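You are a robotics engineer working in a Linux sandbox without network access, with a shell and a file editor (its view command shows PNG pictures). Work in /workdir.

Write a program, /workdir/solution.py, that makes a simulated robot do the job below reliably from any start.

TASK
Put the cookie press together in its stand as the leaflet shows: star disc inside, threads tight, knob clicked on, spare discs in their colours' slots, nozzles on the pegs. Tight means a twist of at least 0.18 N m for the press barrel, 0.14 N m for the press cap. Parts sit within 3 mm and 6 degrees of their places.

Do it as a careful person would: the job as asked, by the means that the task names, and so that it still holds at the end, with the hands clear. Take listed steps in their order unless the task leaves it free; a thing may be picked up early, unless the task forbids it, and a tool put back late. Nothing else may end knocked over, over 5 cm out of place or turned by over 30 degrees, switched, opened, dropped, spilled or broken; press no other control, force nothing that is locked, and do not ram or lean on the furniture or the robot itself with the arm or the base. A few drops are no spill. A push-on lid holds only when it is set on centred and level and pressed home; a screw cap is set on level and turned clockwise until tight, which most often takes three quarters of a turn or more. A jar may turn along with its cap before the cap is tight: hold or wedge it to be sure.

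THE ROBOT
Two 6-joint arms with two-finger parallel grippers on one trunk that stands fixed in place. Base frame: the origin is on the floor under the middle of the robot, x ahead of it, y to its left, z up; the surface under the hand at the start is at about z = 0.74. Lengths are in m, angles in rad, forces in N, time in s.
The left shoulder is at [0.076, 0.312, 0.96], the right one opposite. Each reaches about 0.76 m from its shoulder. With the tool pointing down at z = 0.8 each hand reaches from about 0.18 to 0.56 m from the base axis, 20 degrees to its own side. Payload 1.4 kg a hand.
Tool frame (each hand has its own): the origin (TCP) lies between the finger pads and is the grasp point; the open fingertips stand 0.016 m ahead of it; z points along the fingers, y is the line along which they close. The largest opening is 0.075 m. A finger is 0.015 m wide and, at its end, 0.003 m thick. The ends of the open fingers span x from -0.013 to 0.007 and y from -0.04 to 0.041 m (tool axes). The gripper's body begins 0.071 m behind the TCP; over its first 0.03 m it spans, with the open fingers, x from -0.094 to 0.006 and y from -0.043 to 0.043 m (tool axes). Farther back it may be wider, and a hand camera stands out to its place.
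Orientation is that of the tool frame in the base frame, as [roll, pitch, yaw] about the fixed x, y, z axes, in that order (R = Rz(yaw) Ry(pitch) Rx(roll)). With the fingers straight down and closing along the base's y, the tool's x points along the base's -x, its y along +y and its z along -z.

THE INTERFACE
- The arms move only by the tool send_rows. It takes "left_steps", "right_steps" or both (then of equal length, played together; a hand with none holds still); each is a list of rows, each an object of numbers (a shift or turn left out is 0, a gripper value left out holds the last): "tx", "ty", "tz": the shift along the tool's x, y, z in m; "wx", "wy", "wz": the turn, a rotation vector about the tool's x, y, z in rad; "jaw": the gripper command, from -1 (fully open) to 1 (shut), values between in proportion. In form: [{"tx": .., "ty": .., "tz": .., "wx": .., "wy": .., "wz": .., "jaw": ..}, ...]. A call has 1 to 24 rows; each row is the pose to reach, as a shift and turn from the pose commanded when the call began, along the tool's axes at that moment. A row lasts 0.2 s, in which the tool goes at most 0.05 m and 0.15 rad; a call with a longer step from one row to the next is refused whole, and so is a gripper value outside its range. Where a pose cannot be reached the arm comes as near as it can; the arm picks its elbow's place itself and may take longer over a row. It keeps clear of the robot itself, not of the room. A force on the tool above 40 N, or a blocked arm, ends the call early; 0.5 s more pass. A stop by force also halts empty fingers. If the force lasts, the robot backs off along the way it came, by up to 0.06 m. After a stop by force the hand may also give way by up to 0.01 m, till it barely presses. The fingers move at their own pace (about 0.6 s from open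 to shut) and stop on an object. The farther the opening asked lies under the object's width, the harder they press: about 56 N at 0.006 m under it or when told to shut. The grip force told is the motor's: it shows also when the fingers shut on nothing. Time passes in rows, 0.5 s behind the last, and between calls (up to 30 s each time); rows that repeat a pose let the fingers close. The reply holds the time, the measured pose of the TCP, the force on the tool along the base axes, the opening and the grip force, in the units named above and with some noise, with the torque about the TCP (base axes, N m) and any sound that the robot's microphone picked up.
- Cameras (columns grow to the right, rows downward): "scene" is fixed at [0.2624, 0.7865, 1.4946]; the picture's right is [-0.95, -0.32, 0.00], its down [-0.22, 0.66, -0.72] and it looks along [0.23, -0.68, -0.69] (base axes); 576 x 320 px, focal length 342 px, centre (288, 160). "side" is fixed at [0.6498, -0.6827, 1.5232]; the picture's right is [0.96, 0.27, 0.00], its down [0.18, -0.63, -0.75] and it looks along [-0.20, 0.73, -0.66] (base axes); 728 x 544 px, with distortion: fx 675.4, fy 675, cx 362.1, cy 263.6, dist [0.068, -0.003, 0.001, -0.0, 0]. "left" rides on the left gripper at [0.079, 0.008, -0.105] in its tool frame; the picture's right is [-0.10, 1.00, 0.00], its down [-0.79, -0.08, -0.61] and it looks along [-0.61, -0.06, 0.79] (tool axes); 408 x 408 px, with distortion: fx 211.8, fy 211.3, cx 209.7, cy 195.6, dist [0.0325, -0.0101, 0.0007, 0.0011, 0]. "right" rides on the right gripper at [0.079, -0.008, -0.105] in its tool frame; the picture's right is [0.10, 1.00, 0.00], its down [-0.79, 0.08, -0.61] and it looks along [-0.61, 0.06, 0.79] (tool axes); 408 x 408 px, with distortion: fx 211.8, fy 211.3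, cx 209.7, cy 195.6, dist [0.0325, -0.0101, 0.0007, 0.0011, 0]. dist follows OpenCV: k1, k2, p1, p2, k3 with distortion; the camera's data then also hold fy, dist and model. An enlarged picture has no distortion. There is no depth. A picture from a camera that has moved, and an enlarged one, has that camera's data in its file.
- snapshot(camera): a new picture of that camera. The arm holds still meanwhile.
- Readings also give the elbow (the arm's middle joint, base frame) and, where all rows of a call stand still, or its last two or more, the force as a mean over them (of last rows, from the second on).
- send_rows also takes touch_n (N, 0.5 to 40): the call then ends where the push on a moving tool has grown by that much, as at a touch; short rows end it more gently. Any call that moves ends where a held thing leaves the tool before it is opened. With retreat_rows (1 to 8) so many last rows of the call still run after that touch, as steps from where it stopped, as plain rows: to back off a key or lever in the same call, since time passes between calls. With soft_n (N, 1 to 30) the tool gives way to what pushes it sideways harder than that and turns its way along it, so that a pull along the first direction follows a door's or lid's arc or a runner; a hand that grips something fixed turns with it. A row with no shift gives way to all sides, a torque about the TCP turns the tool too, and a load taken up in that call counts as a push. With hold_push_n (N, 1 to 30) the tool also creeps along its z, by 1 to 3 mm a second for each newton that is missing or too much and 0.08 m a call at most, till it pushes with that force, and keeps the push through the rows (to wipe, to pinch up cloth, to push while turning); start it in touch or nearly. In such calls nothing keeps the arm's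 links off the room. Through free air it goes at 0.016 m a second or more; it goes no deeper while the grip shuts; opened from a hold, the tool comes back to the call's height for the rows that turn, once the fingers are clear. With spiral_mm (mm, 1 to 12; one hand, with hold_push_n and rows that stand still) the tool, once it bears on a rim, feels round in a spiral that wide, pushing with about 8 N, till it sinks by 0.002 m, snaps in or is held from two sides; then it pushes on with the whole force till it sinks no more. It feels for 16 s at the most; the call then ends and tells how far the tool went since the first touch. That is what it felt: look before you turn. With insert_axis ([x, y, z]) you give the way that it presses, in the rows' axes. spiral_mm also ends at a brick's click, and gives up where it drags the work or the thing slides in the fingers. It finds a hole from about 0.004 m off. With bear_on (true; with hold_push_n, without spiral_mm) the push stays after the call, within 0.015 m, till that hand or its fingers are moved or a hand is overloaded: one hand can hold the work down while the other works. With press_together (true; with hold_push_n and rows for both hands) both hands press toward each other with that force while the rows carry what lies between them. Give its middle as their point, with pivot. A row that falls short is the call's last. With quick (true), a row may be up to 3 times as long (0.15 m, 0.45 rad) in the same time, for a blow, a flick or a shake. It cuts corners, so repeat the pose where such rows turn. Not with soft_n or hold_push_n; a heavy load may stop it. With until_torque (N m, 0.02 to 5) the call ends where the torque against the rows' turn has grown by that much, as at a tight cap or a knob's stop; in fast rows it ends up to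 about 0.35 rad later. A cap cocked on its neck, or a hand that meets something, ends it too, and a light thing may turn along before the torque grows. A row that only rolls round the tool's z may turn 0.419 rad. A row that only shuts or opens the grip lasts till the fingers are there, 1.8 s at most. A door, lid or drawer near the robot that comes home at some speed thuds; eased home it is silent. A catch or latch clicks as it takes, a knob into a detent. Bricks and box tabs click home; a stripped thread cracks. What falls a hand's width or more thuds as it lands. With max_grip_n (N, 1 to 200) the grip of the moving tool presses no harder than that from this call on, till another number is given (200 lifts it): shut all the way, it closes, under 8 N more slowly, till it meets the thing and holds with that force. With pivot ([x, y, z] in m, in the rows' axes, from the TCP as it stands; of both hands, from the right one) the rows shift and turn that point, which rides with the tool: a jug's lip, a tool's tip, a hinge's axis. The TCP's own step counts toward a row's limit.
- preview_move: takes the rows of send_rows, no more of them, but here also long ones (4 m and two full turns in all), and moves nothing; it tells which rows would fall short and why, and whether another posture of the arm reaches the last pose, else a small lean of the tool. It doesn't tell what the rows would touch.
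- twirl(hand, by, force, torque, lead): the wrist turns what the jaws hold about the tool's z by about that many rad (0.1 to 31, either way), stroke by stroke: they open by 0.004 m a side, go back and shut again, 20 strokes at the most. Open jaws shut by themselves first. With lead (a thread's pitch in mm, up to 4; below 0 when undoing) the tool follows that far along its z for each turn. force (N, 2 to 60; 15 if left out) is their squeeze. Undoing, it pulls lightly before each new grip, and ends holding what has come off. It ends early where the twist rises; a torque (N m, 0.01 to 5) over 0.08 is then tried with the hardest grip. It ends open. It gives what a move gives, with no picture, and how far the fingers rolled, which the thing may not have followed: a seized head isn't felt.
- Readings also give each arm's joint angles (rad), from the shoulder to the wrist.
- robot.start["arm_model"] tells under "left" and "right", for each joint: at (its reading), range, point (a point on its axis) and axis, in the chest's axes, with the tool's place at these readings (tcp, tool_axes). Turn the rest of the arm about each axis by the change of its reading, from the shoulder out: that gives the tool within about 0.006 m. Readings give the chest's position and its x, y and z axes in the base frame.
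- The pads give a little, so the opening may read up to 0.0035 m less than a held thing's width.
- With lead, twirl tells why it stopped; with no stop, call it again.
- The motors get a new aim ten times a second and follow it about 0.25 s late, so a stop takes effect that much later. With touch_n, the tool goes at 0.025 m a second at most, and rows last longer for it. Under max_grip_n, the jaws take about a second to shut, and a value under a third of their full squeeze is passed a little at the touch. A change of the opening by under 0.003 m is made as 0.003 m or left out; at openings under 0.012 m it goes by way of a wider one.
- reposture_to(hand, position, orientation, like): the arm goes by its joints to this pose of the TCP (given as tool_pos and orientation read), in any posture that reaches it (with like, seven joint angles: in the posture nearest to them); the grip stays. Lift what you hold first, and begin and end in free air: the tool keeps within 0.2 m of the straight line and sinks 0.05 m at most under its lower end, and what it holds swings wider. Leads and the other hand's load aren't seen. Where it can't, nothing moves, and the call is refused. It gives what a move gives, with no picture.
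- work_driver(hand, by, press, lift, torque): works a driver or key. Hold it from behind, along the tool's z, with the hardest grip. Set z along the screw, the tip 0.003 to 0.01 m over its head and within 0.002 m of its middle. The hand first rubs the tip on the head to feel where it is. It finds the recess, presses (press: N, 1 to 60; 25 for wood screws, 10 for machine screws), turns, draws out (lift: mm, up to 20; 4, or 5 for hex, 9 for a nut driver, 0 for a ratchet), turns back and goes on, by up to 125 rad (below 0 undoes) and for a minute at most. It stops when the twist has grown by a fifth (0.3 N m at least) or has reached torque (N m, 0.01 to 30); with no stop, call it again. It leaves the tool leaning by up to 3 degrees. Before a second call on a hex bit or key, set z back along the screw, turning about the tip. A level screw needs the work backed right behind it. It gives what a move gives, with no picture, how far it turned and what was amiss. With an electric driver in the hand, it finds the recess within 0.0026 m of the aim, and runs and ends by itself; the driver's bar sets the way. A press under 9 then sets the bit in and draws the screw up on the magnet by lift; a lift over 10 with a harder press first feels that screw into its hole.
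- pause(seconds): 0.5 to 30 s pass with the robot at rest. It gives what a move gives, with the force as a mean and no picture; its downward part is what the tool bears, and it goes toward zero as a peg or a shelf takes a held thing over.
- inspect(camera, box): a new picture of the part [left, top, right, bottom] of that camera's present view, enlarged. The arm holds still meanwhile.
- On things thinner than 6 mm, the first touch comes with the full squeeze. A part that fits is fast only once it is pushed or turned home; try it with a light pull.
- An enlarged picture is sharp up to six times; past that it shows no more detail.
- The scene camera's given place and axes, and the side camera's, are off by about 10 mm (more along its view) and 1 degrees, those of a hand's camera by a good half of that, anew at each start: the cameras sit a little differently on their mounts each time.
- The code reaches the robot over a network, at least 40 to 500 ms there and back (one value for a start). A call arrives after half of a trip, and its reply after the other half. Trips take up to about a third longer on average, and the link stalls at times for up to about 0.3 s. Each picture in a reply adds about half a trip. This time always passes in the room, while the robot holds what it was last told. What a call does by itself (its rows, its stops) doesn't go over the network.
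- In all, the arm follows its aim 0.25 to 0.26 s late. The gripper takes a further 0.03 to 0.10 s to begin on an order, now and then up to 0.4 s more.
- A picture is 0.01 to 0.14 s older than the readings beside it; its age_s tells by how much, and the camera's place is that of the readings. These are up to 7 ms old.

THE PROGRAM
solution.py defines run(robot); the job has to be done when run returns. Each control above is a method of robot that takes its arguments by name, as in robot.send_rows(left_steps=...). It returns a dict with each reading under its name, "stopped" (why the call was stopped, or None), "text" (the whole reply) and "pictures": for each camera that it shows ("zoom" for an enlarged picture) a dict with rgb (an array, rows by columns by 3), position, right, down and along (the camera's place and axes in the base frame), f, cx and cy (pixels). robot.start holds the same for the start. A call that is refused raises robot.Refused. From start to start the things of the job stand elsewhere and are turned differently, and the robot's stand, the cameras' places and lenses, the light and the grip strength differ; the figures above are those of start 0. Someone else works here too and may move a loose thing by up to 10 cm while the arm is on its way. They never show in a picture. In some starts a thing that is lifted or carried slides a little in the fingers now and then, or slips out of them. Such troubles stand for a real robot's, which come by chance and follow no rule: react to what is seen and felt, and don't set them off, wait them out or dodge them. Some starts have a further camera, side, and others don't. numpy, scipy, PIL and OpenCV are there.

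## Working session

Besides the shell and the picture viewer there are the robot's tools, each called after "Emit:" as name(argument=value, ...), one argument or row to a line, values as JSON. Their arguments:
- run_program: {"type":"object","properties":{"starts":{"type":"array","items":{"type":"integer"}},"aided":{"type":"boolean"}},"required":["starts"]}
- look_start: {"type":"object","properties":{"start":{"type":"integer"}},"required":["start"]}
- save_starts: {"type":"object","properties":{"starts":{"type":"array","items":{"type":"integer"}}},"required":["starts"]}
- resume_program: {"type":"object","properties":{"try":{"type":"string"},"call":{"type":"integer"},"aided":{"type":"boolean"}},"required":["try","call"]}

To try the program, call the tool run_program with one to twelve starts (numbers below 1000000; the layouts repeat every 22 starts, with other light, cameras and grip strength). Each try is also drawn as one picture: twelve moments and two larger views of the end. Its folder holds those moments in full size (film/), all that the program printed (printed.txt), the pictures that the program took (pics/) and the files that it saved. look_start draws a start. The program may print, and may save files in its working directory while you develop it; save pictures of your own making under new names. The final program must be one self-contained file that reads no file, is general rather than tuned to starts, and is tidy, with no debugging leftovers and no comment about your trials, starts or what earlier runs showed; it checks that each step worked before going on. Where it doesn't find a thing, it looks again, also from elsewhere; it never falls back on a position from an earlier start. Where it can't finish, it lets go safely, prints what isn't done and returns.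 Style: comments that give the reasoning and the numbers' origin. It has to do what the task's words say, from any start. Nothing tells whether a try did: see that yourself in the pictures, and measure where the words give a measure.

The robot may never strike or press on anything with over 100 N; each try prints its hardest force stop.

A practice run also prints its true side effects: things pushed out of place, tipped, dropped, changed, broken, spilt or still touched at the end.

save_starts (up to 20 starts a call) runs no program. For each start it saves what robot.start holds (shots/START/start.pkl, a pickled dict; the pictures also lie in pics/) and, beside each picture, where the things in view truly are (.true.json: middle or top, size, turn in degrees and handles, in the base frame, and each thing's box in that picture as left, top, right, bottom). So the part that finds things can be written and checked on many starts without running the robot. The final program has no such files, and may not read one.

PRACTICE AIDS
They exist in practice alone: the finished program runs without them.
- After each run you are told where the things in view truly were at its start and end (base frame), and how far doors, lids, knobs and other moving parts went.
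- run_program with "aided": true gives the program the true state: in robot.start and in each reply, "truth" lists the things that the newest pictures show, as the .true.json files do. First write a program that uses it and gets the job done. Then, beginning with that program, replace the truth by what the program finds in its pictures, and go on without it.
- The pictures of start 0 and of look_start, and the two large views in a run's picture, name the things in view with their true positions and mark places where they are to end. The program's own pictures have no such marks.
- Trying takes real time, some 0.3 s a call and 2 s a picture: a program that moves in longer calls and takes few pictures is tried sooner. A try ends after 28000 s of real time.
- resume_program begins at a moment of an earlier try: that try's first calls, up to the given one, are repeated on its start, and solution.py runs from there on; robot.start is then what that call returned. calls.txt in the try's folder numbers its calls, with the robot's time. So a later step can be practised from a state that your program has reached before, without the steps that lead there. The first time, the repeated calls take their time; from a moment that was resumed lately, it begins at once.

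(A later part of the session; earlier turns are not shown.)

```bash
cd /workdir; ls; wc -l src/*.py dev/*.py
```

```text
dev
pics
runs
shots
solution.py
src
start0
  110 src/00_head.py
  199 src/10_shapes.py
   29 src/15_parts.py
  203 src/20_vision.py
  264 src/30_arm.py
   70 dev/base.py
   10 dev/build.py
   35 dev/hooks.py
   37 dev/kin0.py
  808 dev/lib.py
   15 dev/mont.py
   75 dev/standfit.py
   18 dev/summ.py
   19 dev/t1.py
   11 dev/t2.py
   18 dev/t3.py
   22 dev/t4.py
   12 dev/t5.py
   12 dev/t6.py
   35 dev/util.py
   56 dev/vis0.py
 2058 total
```

```bash
cd /workdir; cat src/00_head.py src/10_shapes.py src/15_parts.py
```

```text
"""Put the cookie press together in its stand, in the order of the leaflet."""
import itertools
from dataclasses import dataclass
from functools import cached_property

import cv2
import numpy as np
from scipy.optimize import least_squares
from scipy.sparse.csgraph import dijkstra
from scipy.spatial import ConvexHull
from scipy.spatial.transform import Rotation

MM = 1e-3
DEG = np.pi / 180
TABLE = 0.74  # height of the table top, from the robot's description
UP = np.array([0.0, 0.0, 1.0])


class Setback(Exception):
    """A step did not work out; it may be worth another go."""


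# --------------------------------------------------------------------------
# Poses. All are 4x4 matrices, and all helpers also take stacks of them.
# --------------------------------------------------------------------------

def unit(v):
    return v / np.maximum(np.linalg.norm(v, axis=-1, keepdims=True), 1e-12)


def dot(a, b):
    return np.einsum("...i,...i", a, b)


def shift(x=0.0, y=0.0, z=0.0):
    pose = np.tile(np.eye(4), np.broadcast(x, y, z).shape + (1, 1))
    pose[..., 0, 3], pose[..., 1, 3], pose[..., 2, 3] = x, y, z
    return pose


def plane_turn(i, j, angle):
    pose = np.tile(np.eye(4), np.shape(angle) + (1, 1))
    pose[..., i, i] = pose[..., j, j] = np.cos(angle)
    pose[..., j, i] = np.sin(angle)
    pose[..., i, j] = -np.sin(angle)
    return pose


def rx(angle):
    return plane_turn(1, 2, angle)


def ry(angle):
    return plane_turn(2, 0, angle)


def rz(angle):
    return plane_turn(0, 1, angle)


def inverse(pose):
    return np.linalg.inv(pose)


def rotate(pose, vectors):
    return vectors @ np.swapaxes(pose[..., :3, :3], -1, -2)


def carry(pose, points):
    """Points given in a pose's frame, in the frame that the pose is in."""
    points = np.asarray(points, float)
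    origin = pose[..., :3, 3] if points.ndim == 1 else pose[..., None, :3, 3]
    return rotate(pose, points) + origin


def nudge(pose, step):
    """The pose shifted by step[:3] and turned about its origin by step[3:]."""
    step = np.asarray(step, float)
    turn = Rotation.from_rotvec(step[..., 3:]).as_matrix()
    moved = np.broadcast_to(pose, np.broadcast_shapes(pose.shape, turn.shape[:-2] + (4, 4))).copy()
    moved[..., :3, :3] = turn @ pose[..., :3, :3]
    moved[..., :3, 3] += step[..., :3]
    return moved


def step_between(start, end):
    """The step that nudges one pose onto another."""
    turn = Rotation.from_matrix(end[..., :3, :3] @ np.swapaxes(start[..., :3, :3], -1, -2))
    return np.concatenate([end[..., :3, 3] - start[..., :3, 3], turn.as_rotvec()], axis=-1)


def swing(a, b):
    """Rotation vector of the shortest turn from direction a to direction b."""
    axis = np.cross(a, b)
    return unit(axis) * np.arctan2(np.linalg.norm(axis, axis=-1), dot(a, b))[..., None]


def angle_between(a, b):
    return np.arccos(np.clip(dot(unit(a), unit(b)), -1, 1))


def heading(pose):
    return np.arctan2(pose[..., 1, 0], pose[..., 0, 0])


def spread(across, height, tilt, spin):
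    """Standard deviations of a pose, from millimetres and degrees."""
    return np.array([across * MM, across * MM, height * MM, tilt * DEG, tilt * DEG, spin * DEG])


# --------------------------------------------------------------------------
# Shapes: edges to match in pictures, convex solids that hide and obstruct.
# The builders take millimetres and degrees.
# --------------------------------------------------------------------------

class Solid:
    """A convex body; one can see through it along a bore about its z axis."""

    def __init__(self, corners, bore=0.0):
        hull = ConvexHull(np.asarray(corners, float) * MM)
        self.corners = hull.points[hull.vertices]
        self.faces = hull.points[hull.simplices]
        self.planes = np.unique(hull.equations.round(6), axis=0)
        self.middle = (self.corners.min(0) + self.corners.max(0)) / 2
        self.radius = np.linalg.norm(self.corners - self.middle, axis=1).max()
        self.bore = bore * MM

    def distance(self, points):
        """Signed distance; off a corner it errs on the near, safe side."""
        return (self.planes[:, :3] @ points.T + self.planes[:, 3:]).max(0)

    def hides(self, eye, points):
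        # Shrunk by 0.6 mm, so that a body does not hide its own rounded edges.
        outside = self.planes[:, :3] @ eye + self.planes[:, 3] + 0.6 * MM
        rate = (points - eye) @ self.planes[:, :3].T + 1e-12
        enter = np.where(rate < 0, -outside / rate, 0).max(1).clip(0, 1)
        leave = np.where(rate > 0, -outside / rate, 1).min(1).clip(0, 1)
        hidden = enter < leave
        if self.bore:
            off_axis = [np.hypot(*(eye + (points - eye) * t[:, None]).T[:2]) for t in (enter, leave)]
            hidden &= np.maximum(*off_axis) > self.bore + 0.6 * MM
        return hidden

    def skin(self, pitch):
        """Points all over the surface, about a pitch apart."""
        points = []
        for a, b, c in self.faces:
            n = int(2 * max(map(np.linalg.norm, (a - b, b - c, c - a))) / pitch) + 1
            i, j = np.triu_indices(n + 1)
            points.append(a + np.outer(i / n, b - a) + np.outer(1 - j / n, c - a))
        points = np.vstack(points)
        # In each cell keep the point on the most faces, so the edges survive.
        faces = (np.abs(points @ self.planes[:, :3].T + self.planes[:, 3]) < 1e-5).sum(1)
        points = points[np.argsort(-faces, kind="stable")]
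        _, first = np.unique((points / pitch).round(), axis=0, return_index=True)
        return np.unique(np.vstack([self.corners, points[first]]).round(6), axis=0)


def polygon(radius, sides, x=0.0, y=0.0):
    angles = np.arange(sides) * 2 * np.pi / sides
    return np.c_[x + radius * np.cos(angles), y + radius * np.sin(angles)]


def rectangle(length, width, x=0.0, y=0.0):
    return np.array([(-1, -1), (1, -1), (1, 1), (-1, 1)]) * (length / 2, width / 2) + (x, y)


def prism(outline, low, high, bore=0.0):
    return Solid([(*corner, z) for corner in outline for z in (low, high)], bore)


def turned(profile, bore=0.0, x=0.0, y=0.0):
    """A solid of revolution from (radius, height) pairs."""
    return Solid([(*corner, z) for r, z in profile for corner in polygon(r, 16, x, y)], bore)


def edge_rows(points, along, face_a, face_b, fillet=0.0):
    """Rows of: the fillet's centre, the edge's direction, both normals, fillet."""
    points, along, face_a, face_b = np.broadcast_arrays(points, along, face_a, face_b)
    centres = points - fillet * (face_a + face_b) / (1 + dot(face_a, face_b))[:, None]
    return np.c_[centres * MM, along, face_a, face_b, np.full(len(points), fillet * MM)]


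def level_edges(points, outward, z, faces, fillet):
    """`faces` are the slopes of the two normals: 0 is outward, 90 is up."""
    outward = np.c_[outward, np.zeros(len(points))]
    a, b = (outward * np.cos(slope * DEG) + UP * np.sin(slope * DEG) for slope in faces)
    return edge_rows(np.c_[points, np.full(len(points), z)], np.cross(UP, outward), a, b, fillet)


def strew(a, b, pitch):
    a, b = np.asarray(a, float), np.asarray(b, float)
    count = max(1, round(np.linalg.norm(b - a) / pitch))
    return a + np.outer((np.arange(count) + 0.7) / (count + 0.4), b - a)


def rim(outline, z, faces, fillet=0.0, pitch=5.0):
    rows = []
    for a, b in zip(outline, np.roll(outline, -1, axis=0)):
        points = strew(a, b, pitch)
        outward = np.tile(unit(b - a)[::-1] * (1, -1), (len(points), 1))
        rows.append(level_edges(points, outward, z, faces, fillet))
    return np.vstack(rows)


def circle(radius, z, faces, fillet=0.0, count=36, x=0.0, y=0.0):
    return level_edges(polygon(radius, count, x, y), polygon(1, count), z, faces, fillet)


def uprights(outline, low, high, fillet=0.0, pitch=5.0):
    outward = np.c_[unit(np.roll(outline, -1, axis=0) - outline)[:, ::-1] * (1, -1), np.zeros(len(outline))]
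    return np.vstack([
        edge_rows(strew((*corner, low), (*corner, high), pitch), UP, outward[i - 1], outward[i], fillet)
        for i, corner in enumerate(outline)])


def flank(low, high, pitch=3.5, x=0.0, y=0.0):
    """A cone between two (radius, height) pairs; its outline depends on the eye."""
    points = strew(low, high, pitch)
    normal = unit(np.subtract(high, low))[::-1] * (1, -1)
    return np.c_[points * MM, np.tile([*normal, x * MM, y * MM], (len(points), 1))]


TOP, BOTTOM, FOOT = (0, 90), (-90, 0), (0, 0)  # the faces that meet in an edge
ON_TOP, UNDERNEATH = (90, 90), (-90, -90)


class Shape:
    def __init__(self, solids, edges=(), flanks=()):
        self.solids = solids
        self.edges = np.vstack([np.zeros((0, 13)), *edges])
        self.flanks = np.vstack([np.zeros((0, 6)), *flanks])
        self.corners = np.vstack([solid.corners for solid in solids])
        self.middle = (self.corners.min(0) + self.corners.max(0)) / 2
        self.radius = np.linalg.norm(self.corners - self.middle, axis=1).max()

    @cached_property
    def skin(self):
        return np.vstack([solid.skin(np.clip(solid.radius / 3.5, 5 * MM, 25 * MM)) for solid in self.solids])

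    def outline(self, eye):
        """Points and directions of the edges that are turned toward an eye."""
        centre, along, a, b, fillet = np.split(self.edges, [3, 6, 9, 12], axis=1)
        sight = unit(eye - centre)
        sees_a, sees_b = dot(a, sight) > 0.03, dot(b, sight) > 0.03
        grazing = unit(np.cross(along, sight))
        grazing *= np.sign(dot(grazing, a + b))[:, None]
        both = sees_a & sees_b
        points = centre + fillet * np.where(both[:, None], unit(a + b), grazing)
        # A well rounded edge shows only where it is the silhouette.
        shown = (sees_a | sees_b) & ~(both & (fillet[:, 0] > 2 * MM))
        points, directions = [points[shown]], [along[shown]]

        r, z, out, up, x, y = self.flanks.T
        cosine = (out * r - up * (eye[2] - z)) / (out * np.hypot(eye[0] - x, eye[1] - y) + 1e-9)
        for side in (-1, 1):
            angle = np.arctan2(eye[1] - y, eye[0] - x) + side * np.arccos(cosine.clip(-1, 1))
            cos, sin = np.cos(angle), np.sin(angle)
            points.append(np.c_[x + r * cos, y + r * sin, z][np.abs(cosine) < 1])
            directions.append(np.c_[-up * cos, -up * sin, out][np.abs(cosine) < 1])
        return np.vstack(points), np.vstack(directions)


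@dataclass(eq=False)
class Thing:
    name: str
    shape: Shape
    pose: np.ndarray

    def at(self, pose):
        return Thing(self.name, self.shape, pose)

    @property
    def middle(self):
        return carry(self.pose, self.shape.middle)

    @property
    def axis(self):
        return self.pose[:3, 2]

    @property
    def corners(self):
        return carry(self.pose, self.shape.corners)

    def hides(self, eye, points):
        back = inverse(self.pose)
        eye, points = carry(back, eye), carry(back, points)
        rays = unit(points - eye)
        hidden = np.zeros(len(points), bool)
        for solid in self.shape.solids:
            to_middle = solid.middle - eye
            near = to_middle @ to_middle - (rays @ to_middle).clip(0) ** 2 < solid.radius ** 2
            if near.any():
                hidden[near] |= solid.hides(eye, points[near])
        return hidden

    def distance(self, points, limit):
        """Signed distance of points from the thing, cut off at a limit."""
        result = np.full(len(points), limit)
        offset = points - self.middle
        close = np.flatnonzero(dot(offset, offset) < (self.shape.radius + limit) ** 2)
        local = carry(inverse(self.pose), points[close])
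        for solid in self.shape.solids if len(close) else ():
            inside = ((local > solid.corners.min(0) - limit) & (local < solid.corners.max(0) + limit)).all(1)
            if inside.any():
                result[close[inside]] = np.minimum(result[close[inside]], solid.distance(local[inside]))
        return result


# --------------------------------------------------------------------------
# The things of the job, measured in enlarged pictures. A part's z axis points
# up when it is assembled, and its origin is at the middle of its lower end.
# --------------------------------------------------------------------------

DECK = 18.0  # top of the stand's plate
PEGS = [(-60, -24), (-105, -24), (-85, 26)]
SLOT_X, SLOT_YS = 88.0, (33, 0, -33)


def stand_shape():
    plate, wall = rectangle(260, 110), polygon(41, 6)
    solids = [prism(plate, 0, DECK), prism(wall, DECK - 2, 26, bore=32)]
    edges = [rim(plate, DECK, TOP, 1.5, 10), rim(plate, 0.5, FOOT, pitch=20),
             rim(wall, 26, TOP), rim(wall, DECK, FOOT, pitch=10), rim(polygon(36, 6), 26, ON_TOP)]
    flanks = []
    for y in SLOT_YS:
        holder = rectangle(55.6, 10.4, SLOT_X, y)
        solids.append(prism(holder, DECK - 2, 32))
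        edges += [rim(holder, 32, TOP, pitch=7), rim(holder, DECK, FOOT, pitch=7), uprights(holder, DECK, 32)]
    for x, y in PEGS:
        solids.append(turned([(9, DECK - 2), (9, 27), (5.5, 32)], x=x, y=y))
        edges.append(circle(5.5, 32, ON_TOP, count=12, x=x, y=y))
    return Shape(solids, edges, flanks)


STAND = stand_shape()
```

```bash
cd /workdir; cat src/20_vision.py src/30_arm.py
```

```text
# --------------------------------------------------------------------------
# Matching shapes to pictures. The metal parts mirror the wood, so their
# colours say little; their edges, with their directions, say a lot.
# --------------------------------------------------------------------------

DIRECTIONS = 12  # edge directions told apart in the coarse search


class View:
    """An enlarged (so undistorted) picture, with the camera's pose."""

    def __init__(self, picture, pose, blockers=()):
        self.rgb = np.ascontiguousarray(picture["rgb"], np.uint8)
        self.focal = picture["f"]
        self.centre = np.array([picture["cx"], picture["cy"]]) - 0.5  # to array indices
        self.size = np.array(self.rgb.shape[1::-1])
        self.pose = pose
        self.blockers = list(blockers)  # the robot's links at that moment

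    @property
    def eye(self):
        return self.pose[:3, 3]

    @cached_property
    def tones(self):
        """Log colours: a step in them is a contrast, whatever the light."""
        return np.log(cv2.GaussianBlur(self.rgb.astype(np.float32), (0, 0), 0.8) + 25)

    @cached_property
    def slopes(self):
        """Gradient of the channel that changes most, and the grain's share of it."""
        tones = cv2.GaussianBlur(self.tones, (0, 0), 0.7)
        gx, gy = (cv2.Sobel(tones, -1, *order) / 8 for order in ((1, 0), (0, 1)))
        best = (gx ** 2 + gy ** 2).argmax(2)[..., None]
        gx, gy = (np.take_along_axis(g, best, 2)[..., 0] for g in (gx, gy))
        return gx, gy, max(float(np.median(np.hypot(gx, gy))), 0.003)

    @cached_property
    def edge_distances(self):
        """For each direction, the distance in pixels to the next such edge."""
        gx, gy, grain = self.slopes
        scaled = [(g / grain * 100).clip(-30000, 30000).astype(np.int16) for g in (gx, gy)]
        edges = cv2.Canny(*scaled, 250, 450, L2gradient=True) > 0
        sector = np.arctan2(gx, -gy) / np.pi * DIRECTIONS
        maps = []
        for k in range(DIRECTIONS):
            off = np.abs((sector - k + DIRECTIONS / 2) % DIRECTIONS - DIRECTIONS / 2)
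            maps.append(cv2.distanceTransform(np.uint8(~(edges & (off < 1.2))), cv2.DIST_L2, 3))
        return np.minimum(maps, 200)

    def project(self, points):
        local = (points - self.eye) @ self.pose[:3, :3]
        return local[..., :2] / np.maximum(local[..., 2:], 1e-3) * self.focal + self.centre

    def ray(self, pixels):
        flat = (np.asarray(pixels, float) - self.centre) / self.focal
        return rotate(self.pose, np.concatenate([flat, np.ones_like(flat[..., :1])], axis=-1))

    def drop(self, pixels, height):
        """Where the rays through pixels reach a height."""
        ray = self.ray(pixels)
        return self.eye + ray * (height - self.eye[2]) / np.minimum(ray[..., 2:], -1e-3)

    def frames(self, points, border=3):
        pixels = self.project(points)
        return ((pixels > border) & (pixels < self.size - 1 - border)).all(-1)

    def shows(self, points, things=()):
        shown = self.frames(points)
        for thing in (*things, *self.blockers):
            if shown.any():
                shown[shown] = ~thing.hides(self.eye, points[shown])
        return shown

    def scale(self, point):
        """Pixels per metre at a point."""
        return self.focal / max((point - self.eye) @ self.pose[:3, 2], 0.02)

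    def sample(self, pixels):
        pixels = pixels.astype(np.float32)
        return cv2.remap(self.tones, pixels[..., 0], pixels[..., 1], cv2.INTER_LINEAR,
                         borderMode=cv2.BORDER_REPLICATE)

    def colours(self, points):
        return np.exp(self.sample(self.project(points)[None])[0]) - 25

    def nearness(self, pixels, sectors, reach):
        """1 on an edge of the right direction, falling to 0 at `reach` pixels."""
        x = (pixels[..., 0] + 0.5).astype(np.int32).clip(0, self.size[0] - 1)
        y = (pixels[..., 1] + 0.5).astype(np.int32).clip(0, self.size[1] - 1)
        return (1 - (self.edge_distances[sectors, y, x] / np.float32(reach)) ** 2).clip(0)


class Trace:
    """The visible edges of a thing in one view, and how they move with it."""

    def __init__(self, view, thing, others=()):
        points, along = thing.shape.outline(carry(inverse(thing.pose), view.eye))
        points, along = carry(thing.pose, points), rotate(thing.pose, along)
        shown = view.shows(points, [thing, *others])
        points, along = points[shown], along[shown]
        self.view, self.count, self.points = view, len(points), points
        self.share = shown.mean() if len(shown) else 0.0
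        self.scale = view.scale(thing.middle)
        self.pixels = view.project(points)
        self.along = unit(view.project(points + 1e-5 * along) - self.pixels)
        self.across = self.along[:, ::-1] * (1, -1)
        angles = np.arctan2(self.along[:, 1], self.along[:, 0])
        self.sectors = np.round(angles / np.pi * DIRECTIONS).astype(int) % DIRECTIONS
        moves = [*np.eye(3), *(np.cross(axis, points - thing.middle) for axis in np.eye(3))]
        self.rates = np.stack([(view.project(points + 1e-6 * move) - self.pixels) * 1e6 for move in moves], -1)

    def offsets(self, reach):
        """Pixels across each edge to the likeliest step in the picture, or NaN."""
        steps = np.arange(-np.ceil(reach) - 1.5, np.ceil(reach) + 1.6, 0.5)
        line = self.pixels[:, None] + self.across[:, None] * steps[:, None]
        before, on, after = (self.view.sample(line + k * self.along[:, None]) for k in (-1.5, 0, 1.5))
        tones = (before + on + after) / 3
        slope = np.linalg.norm(tones[:, 3:] - tones[:, :-3], axis=2) / 1.5
        sideways = np.linalg.norm((after - before)[:, 1:-2] + (after - before)[:, 2:-1], axis=2) / 6
        steps = steps[2:-3] + 0.25
        left, peak, right = slope[:, :-2], slope[:, 1:-1], slope[:, 2:]
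        is_edge = (peak > left) & (peak >= right) & (peak > 3 * self.view.slopes[2])
        is_edge &= sideways[:, 1:-1] < 0.6 * peak
        merit = is_edge * np.minimum(peak, 0.1) ** 0.5 * np.exp(-1.4 * (steps / reach) ** 2)
        rows, best = np.arange(self.count), merit.argmax(1)
        left, peak, right = left[rows, best], peak[rows, best], right[rows, best]
        found = steps[best] + 0.25 * (left - right) / np.minimum(left - 2 * peak + right, -1e-9)
        return np.where(merit[rows, best] > 0, found, np.nan)


@dataclass
class Match:
    thing: Thing
    score: float  # share of the visible edge points that lie on an edge
    count: int  # visible edge points
    information: np.ndarray  # inverse covariance of a step about the middle


def displaced(thing, step):
    """The thing shifted, and turned about its middle."""
    middle = shift(*thing.shape.middle)
    return thing.at(nudge(thing.pose @ middle, step) @ inverse(middle))


def traces_of(views, thing, others):
    return [trace for trace in (Trace(view, thing, others) for view in views) if trace.count >= 6]


def rough_step(traces, freedom, rounds):
    """Shrinking random search for the step that lays the edges on the picture's."""
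    random = np.random.default_rng(0)
    rates = [(trace.rates @ freedom).astype(np.float32) for trace in traces]
    sway = [np.sqrt((rate ** 2).sum((1, 2)).mean()) for rate in rates]  # pixels
    best, cover = np.zeros((1, freedom.shape[1])), np.eye(freedom.shape[1]) * 1.3
    for k in range(rounds):
        steps = best[random.integers(len(best), size=1200)] + random.normal(size=(1200, len(cover))) @ cover
        steps = np.vstack([best, steps]).astype(np.float32)
        merit = 0
        for trace, rate, pixels in zip(traces, rates, sway):
            moved = trace.pixels.astype(np.float32) + np.tensordot(steps, rate, (1, 2))
            merit = merit + trace.view.nearness(moved, trace.sectors, max(2.5, pixels * 0.6 ** (k + 1))).sum(1)
        merit = merit / sum(trace.count for trace in traces) - 0.004 * dot(steps, steps)
        best = steps[np.argsort(-merit)[:30]]
        cover = 0.6 * np.linalg.cholesky(np.cov(best.T) + 1e-4 * np.eye(len(cover))).T
    return best[:5].mean(0)


def match(views, thing, freedom, others=(), search=True):
    """Fit a thing's pose to pictures.

    `freedom` holds the standard deviations of the pose, or in its columns the
    steps, one standard deviation long, by which the thing may be off.
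    """
    freedom = np.diag(freedom) if np.ndim(freedom) == 1 else freedom
    step = np.zeros(freedom.shape[1])
    nothing = Match(thing, 0.0, 0, np.zeros((6, 6)))
    if search:
        traces = traces_of(views, thing, others)
        if not traces:
            return nothing
        step = rough_step(traces, freedom, 6).astype(float)
    for reach in (6, 4, 2.5, 2):
        traces = traces_of(views, displaced(thing, freedom @ step), others)
        if not traces:
            return nothing
        # The shapes are good to about 0.25 mm, edges are found to 0.6 pixels.
        blur = [np.hypot(0.6, 0.25 * MM * trace.scale) for trace in traces]
        offsets = np.concatenate([t.offsets(reach * max(1, b)) / b for t, b in zip(traces, blur)])
        rates = np.vstack([np.einsum("ni,nij->nj", t.across, t.rates) / b for t, b in zip(traces, blur)])
        found = np.isfinite(offsets)
        offsets, rates, start = offsets[found], rates[found], step
        lever = rates @ freedom
        for width in reach * np.array([0.8, 0.6, 0.45, 0.45, 0.45]):
            misfit = offsets - lever @ (step - start)
            # Neighbours along an edge err together, so four count as one.
            weight = 0.25 / (1 + (misfit / width) ** 2) ** 2
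            normal = lever.T * weight @ lever + np.eye(len(step))
            step = step + np.linalg.solve(normal, lever.T @ (weight * misfit) - step)
    score = np.exp(-0.25 * misfit ** 2).sum() / len(found)
    return Match(displaced(thing, freedom @ step), score, len(found), rates.T * weight @ rates)


# --------------------------------------------------------------------------
# The arms.
# --------------------------------------------------------------------------

JOINTS = [0, 1, 3, 4, 5, 6]  # the readings hold a dummy third joint
# Link lengths as in robot.start["arm_model"], with the arm stretched ahead.
SHOULDER, UPPER_ARM, FOREARM, WRIST = 0.02, 0.264, (0.245, 0.06), 0.0741
FLANGE = shift(0.1662, 0, -0.044) @ ry(np.pi / 2)
STIFFNESS = np.array([80.0, 80, 80, 10, 10, 10])  # N m/rad: force read per lag
OPEN = 0.075


def finger_shape(side):
    """A finger about its pad: a 12 mm tip that widens backward and thickens."""
    sections = [(16, -7, 0, 2.5), (-12, -34, 0, 7), (-40, -62, 1, 19), (-54, -96, 2, 27), (-78, -96, 2, 30)]
    rings = [[(x, side * y, z) for x in (6.5, back) for y in (inner, outer)]
             for z, back, inner, outer in sections]
    return Shape([Solid(a + b) for a, b in zip(rings, rings[1:])])


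def finger_outline(width):
    """Both fingers' silhouette as the hand's own camera sees it."""
    corners = np.array([(6, 24, -50), (6, 6.5, -12), (6, 2, 16), (6, 0, 16), (-6, 0, 16), (-45, 1, -24)])
    rows = []
    for side in (-1, 1):
        line = (corners + (0, width / MM / 2, 0)) * (1, side, 1)
        for a, b, count in zip(line, line[1:], (10, 14, 4, 8, 16)):
            points = strew(a, b, np.linalg.norm(b - a) / count)
            rows.append(edge_rows(points, unit(b - a), np.eye(3)[0], np.eye(3)[0]))
    return Shape([prism(rectangle(1, 1), 0, 1)], rows)


FINGERS = {side: finger_shape(side) for side in (-1, 1)}
PALM = Shape([prism(rectangle(102, 92, -45), -96, -68), turned([(31, -205), (31, -96)], x=-44),
              prism(rectangle(24, 36, -85), -115, -96),
              prism(rectangle(90, 26, 30), -127, -114),  # the camera's stalk
              Solid([(85 + x, y, -115 + z) for x, z in polygon(21, 8) for y in (-23, 23)])])
WRIST_MOTOR = Shape([turned([(34, 30), (34, 100)], x=74), prism(rectangle(80, 76, 5), -36, 75)])
FOREARM_TUBE = Shape([Solid([(x, y, z + dz) for x, z in ((-30, 0), (60, 60), (245, 60))
                             for y, dz in polygon(38, 8)])])
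UPPER_TUBE = Shape([turned([(45, 0), (45, 300)])])


class Kinematics:
    """Where a hand truly is, given its joint readings.

    The readings are off by a shift and turn of the arm's foot, an offset in
    each joint, the links' sag and a small remainder at the tool. `errors`
    holds these; they are fitted to sightings of the stand.
    """

    DOUBT = np.r_[spread(15, 15, 0.5, 0.5), np.array([1.5, 2, 2, 4, 4, 5]) * DEG,
                  np.full(4, 0.6 * DEG), spread(1, 1, 0.4, 0.4)]

    def __init__(self, model, chest):
        self.foot = shift(*model["point"][0][:2]) @ shift(*chest)
        self.sense = np.sign(model["axis"][0][2])  # the arms mirror each other
        self.limits = np.array(model["range"])[JOINTS]
        self.set_errors(np.zeros(len(self.DOUBT)))

    def set_errors(self, errors):
        self.errors = errors
        self.base = nudge(self.foot, errors[:6]) @ inverse(self.foot)
        self.tip = nudge(np.eye(4), errors[16:])

    def chain(self, q):
        """Frames of the upper arm, forearm, wrist and tool, as they are read."""
        q = np.moveaxis(q, -1, 0)
        upper = self.foot @ rz(self.sense * q[0]) @ shift(SHOULDER) @ ry(q[1])
        fore = upper @ shift(z=UPPER_ARM) @ ry(q[2] - np.pi / 2)
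        wrist = fore @ shift(FOREARM[0], 0, FOREARM[1]) @ ry(q[3])
        tool = wrist @ shift(WRIST) @ rz(self.sense * (np.pi / 2 - q[4])) @ rx(self.sense * q[5]) @ FLANGE
        return upper, fore, wrist, tool

    def unchain(self, tool):
        """The readings, elbow up, at which the tool is read at a pose, or NaN."""
        hand = inverse(self.foot) @ tool @ inverse(FLANGE)
        x, y, z = np.moveaxis(hand[..., :3, 3], -1, 0)
        slew = np.arctan2(y, x)
        hand = rz(-slew) @ hand
        pitch = np.arctan2(-hand[..., 2, 0], hand[..., 0, 0])
        out, up = np.hypot(x, y) - SHOULDER - WRIST * np.cos(pitch), z + WRIST * np.sin(pitch)
        forearm = np.hypot(*FOREARM)
        cosine = (out ** 2 + up ** 2 - UPPER_ARM ** 2 - forearm ** 2) / (2 * UPPER_ARM * forearm)
        bend = np.arccos(np.where(np.abs(cosine) < 1, cosine, np.nan))
        shoulder = np.arctan2(out, up) - np.arctan2(forearm * np.sin(bend), UPPER_ARM + forearm * np.cos(bend))
        elbow = bend + np.arctan2(FOREARM[1], FOREARM[0])
        return np.stack([self.sense * slew, shoulder, elbow, pitch - shoulder - elbow + np.pi / 2,
                         np.pi / 2 - self.sense * np.arcsin(hand[..., 1, 0].clip(-1, 1)),
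                         self.sense * np.arctan2(-hand[..., 1, 2], hand[..., 1, 1])], axis=-1)

    def joint_errors(self, q):
        """Offsets, and sag in proportion to the weight's lever about each joint."""
        fore = q[..., 1] + q[..., 2] - np.pi / 2
        pitch = fore + q[..., 3]
        hand = np.cos(pitch) * (0.6 + 0.4 * np.sin(q[..., 4]))
        elbow = 0.78 * np.cos(fore - 0.24) + 0.22 * hand
        shoulder = np.sin(q[..., 1]) + 0.7 * elbow
        sideways = np.sin(pitch) * np.cos(q[..., 4])
        levers = np.stack([0 * hand, shoulder - 1, elbow - 0.8, hand - 0.4, sideways, 0 * hand], axis=-1)
        return self.errors[6:12] + levers * np.r_[0, self.errors[12:16], 0]

    def links(self, q):
        *arm, tool = (self.base @ frame for frame in self.chain(q + self.joint_errors(q)))
        return *arm, tool @ self.tip

    def tool(self, q):
        return self.links(q)[-1]

    def solve(self, tool):
        """The readings at which the tool truly has a pose, or NaN."""
        true = q = self.unchain(inverse(self.base) @ tool @ inverse(self.tip))
        for _ in range(3):
            q = true - self.joint_errors(q)
        return q

    def slack(self, q):
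        """Angle left to the nearest joint limit or to a stretched elbow."""
        room = np.minimum(q - self.limits[:, 0], self.limits[:, 1] - q).min(-1)
        # The elbow is straight at 0.24 rad; the wrist locks at its fifth joint's ends.
        room = np.minimum(room, np.minimum(q[..., 2] - 0.5, 1.3 - np.abs(q[..., 4] - np.pi / 2)))
        return np.nan_to_num(room, nan=-1.0)

    def jacobian(self, q):
        return step_between(self.tool(q), self.tool(q + 1e-5 * np.eye(6))).T * 1e5


def camera_pose(picture):
    pose = shift(*picture["position"])
    pose[:3, :3] = Rotation.from_matrix(np.c_[picture["right"], picture["down"], picture["along"]]).as_matrix()
    return pose


class Arm:
    """One arm: its readings, its moves and its camera."""

    def __init__(self, robot, side, readings):
        self.robot, self.side, self.readings = robot, side, readings
        self.model = Kinematics(robot.start["arm_model"][side], readings["chest position"])
        self.picture = robot.start["pictures"][side]
        self.mount = inverse(self.read_pose) @ camera_pose(self.picture)
        self.aim = self.q  # the joint angles last commanded
        self.aim_known = False
        # How far friction keeps each joint behind its aim, going down and up.
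        self.lag = np.outer([-1, 1], [0.25, 0.7, 0.6, 0.5, 0.45, 0.4]) * DEG
        self.held = None  # a Thing, its pose in the tool's frame

    def reading(self, name):
        return np.array(self.readings[f"{self.side}_{name}"], float)

    def call(self, control, **arguments):
        reply = getattr(self.robot, control)(**arguments)
        self.readings.update(reply)
        return reply

    @property
    def read_pose(self):
        pose = shift(*self.reading("tool_pos"))
        pose[:3, :3] = Rotation.from_euler("xyz", self.reading("orientation")).as_matrix()
        return pose

    @property
    def q(self):
        """Joint angles; the tool's position is read more finely than they are."""
        coarse = self.reading("joint angles")[JOINTS]
        tools = self.model.chain(coarse + np.vstack([np.zeros(6), 1e-5 * np.eye(6)]))[-1]
        rates = (tools[1:, :3, 3] - tools[0, :3, 3]).T * 1e5
        miss = self.reading("tool_pos") - tools[0, :3, 3]
        return coarse + rates.T @ np.linalg.solve(rates @ rates.T + 0.03 * np.eye(3), miss)

    @property
    def tool(self):
        return self.model.tool(self.q)

    @property
    def width(self):
        return float(self.reading("gripper_width"))

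    @property
    def load(self):
        """The held part, in the base frame."""
        return self.held.at(self.tool @ self.held.pose)

    def body(self, q=None, width=None):
        """The arm's links as things, the fingers first."""
        upper, fore, wrist, tool = self.model.links(self.q if q is None else q)
        width = self.width if width is None else width
        return [*(Thing("finger", FINGERS[side], tool @ shift(y=side * width / 2)) for side in (-1, 1)),
                Thing("palm", PALM, tool), Thing("wrist", WRIST_MOTOR, wrist),
                Thing("forearm", FOREARM_TUBE, fore), Thing("upper arm", UPPER_TUBE, upper)]

    def send(self, aims, width=None, **options):
        """Command one set of joint angles per row. Returns the last reply."""
        for first in range(0, len(aims), 24):
            batch = np.array(aims[first:first + 24])
            poses = inverse(self.model.chain(self.aim)[-1]) @ self.model.chain(batch)[-1]
            rows = [dict(zip(("tx", "ty", "tz", "wx", "wy", "wz"), step))
                    for step in step_between(np.eye(4), poses).tolist()]
            if width is not None:
                for row in rows:
                    row["jaw"] = float(np.clip(1 - 2 * width / OPEN, -1, 1))
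            reply = self.call("send_rows", **{f"{self.side}_steps": rows}, **options)
            self.aim = batch[-1]
            if reply["stopped"]:
                self.aim, self.aim_known = self.q, False
                break
        return reply

    def pin_aim(self):
        """Rows count from the commanded pose, so after a stop set it outright."""
        if not self.aim_known:
            aim = self.q
            pose = self.model.chain(aim)[-1]
            self.call("reposture_to", hand=self.side, position=pose[:3, 3].tolist(),
                      orientation=Rotation.from_matrix(pose[:3, :3]).as_euler("xyz").tolist(),
                      like=np.insert(aim, 2, 0).tolist())
            self.aim, self.aim_known = aim, True

    def paced(self, corners, stride):
        """Rows along a joint path, none longer than `stride` (or 3 rad per metre of it)."""
        fine = np.vstack([corners[:1], *(np.linspace(a, b, 21)[1:] for a, b in zip(corners, corners[1:]))])
        tools = self.model.chain(fine)[-1]
        steps = step_between(tools[:-1], tools[1:])
        lengths = np.max([np.linalg.norm(steps[:, :3], axis=1), np.linalg.norm(steps[:, 3:], axis=1) / 3,
                          np.abs(np.diff(fine, axis=0)).max(1) / 4], axis=0)
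        run = np.r_[0, np.cumsum(lengths + 1e-9)]
        marks = np.linspace(0, run[-1], int(run[-1] / stride) + 2)[1:]
        return np.stack([np.interp(marks, run, joint) for joint in fine.T], axis=1)

    def lag_toward(self, change):
        """The lead that makes each joint move a given way, or rest."""
        share = np.clip(change / (0.03 * DEG), -1, 1)
        return self.lag.mean(0) + share * (self.lag[1] - self.lag[0]) / 2

    def settle(self, goal, tolerance=0.5 * MM, tries=5):
        """Creep onto joint angles, leading each joint by its friction."""
        for _ in range(tries):
            before = self.q
            miss = step_between(self.tool, self.model.tool(goal))
            if np.linalg.norm(miss * (1, 1, 0.6, 0.06, 0.06, 0.06)) < tolerance:
                break
            change = goal - before
            change[np.abs(change) < np.array([0.03, 0.04, 0.04, 0.07, 0.08, 0.15]) * DEG] = 0
            self.send([goal + self.lag_toward(change)] * 2)
            for joint in np.flatnonzero(change):
                way = int(change[joint] > 0)
                self.lag[way, joint] += 0.7 * (goal - self.q)[joint].clip(-0.4 * DEG, 0.4 * DEG)

    def look(self, points=None, margin=0.0, box=None, others=()):
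        """An enlarged picture about some points, or of a box of pixels."""
        whole = View(self.picture, self.tool @ self.mount)
        if box is None:
            pixels = whole.project(points).clip(0, whole.size)
            half = np.ptp(pixels, axis=0).max() / 2 + margin * whole.scale(points.mean(0))
            half = np.clip(half, whole.size[0] / 10, whole.size[0] / 2.2)
            middle = ((pixels.min(0) + pixels.max(0)) / 2).clip(half, whole.size - half)
            box = np.r_[middle - half, middle + half].clip(0, whole.size[0])
        reply = self.robot.inspect(camera=self.side, box=[float(edge) for edge in box])
        return View(reply["pictures"]["zoom"], whole.pose, [*self.body()[:2], self.palm_front(), *others])

    def palm_front(self):
        return Thing("palm", Shape(PALM.solids[:2]), self.tool)
```

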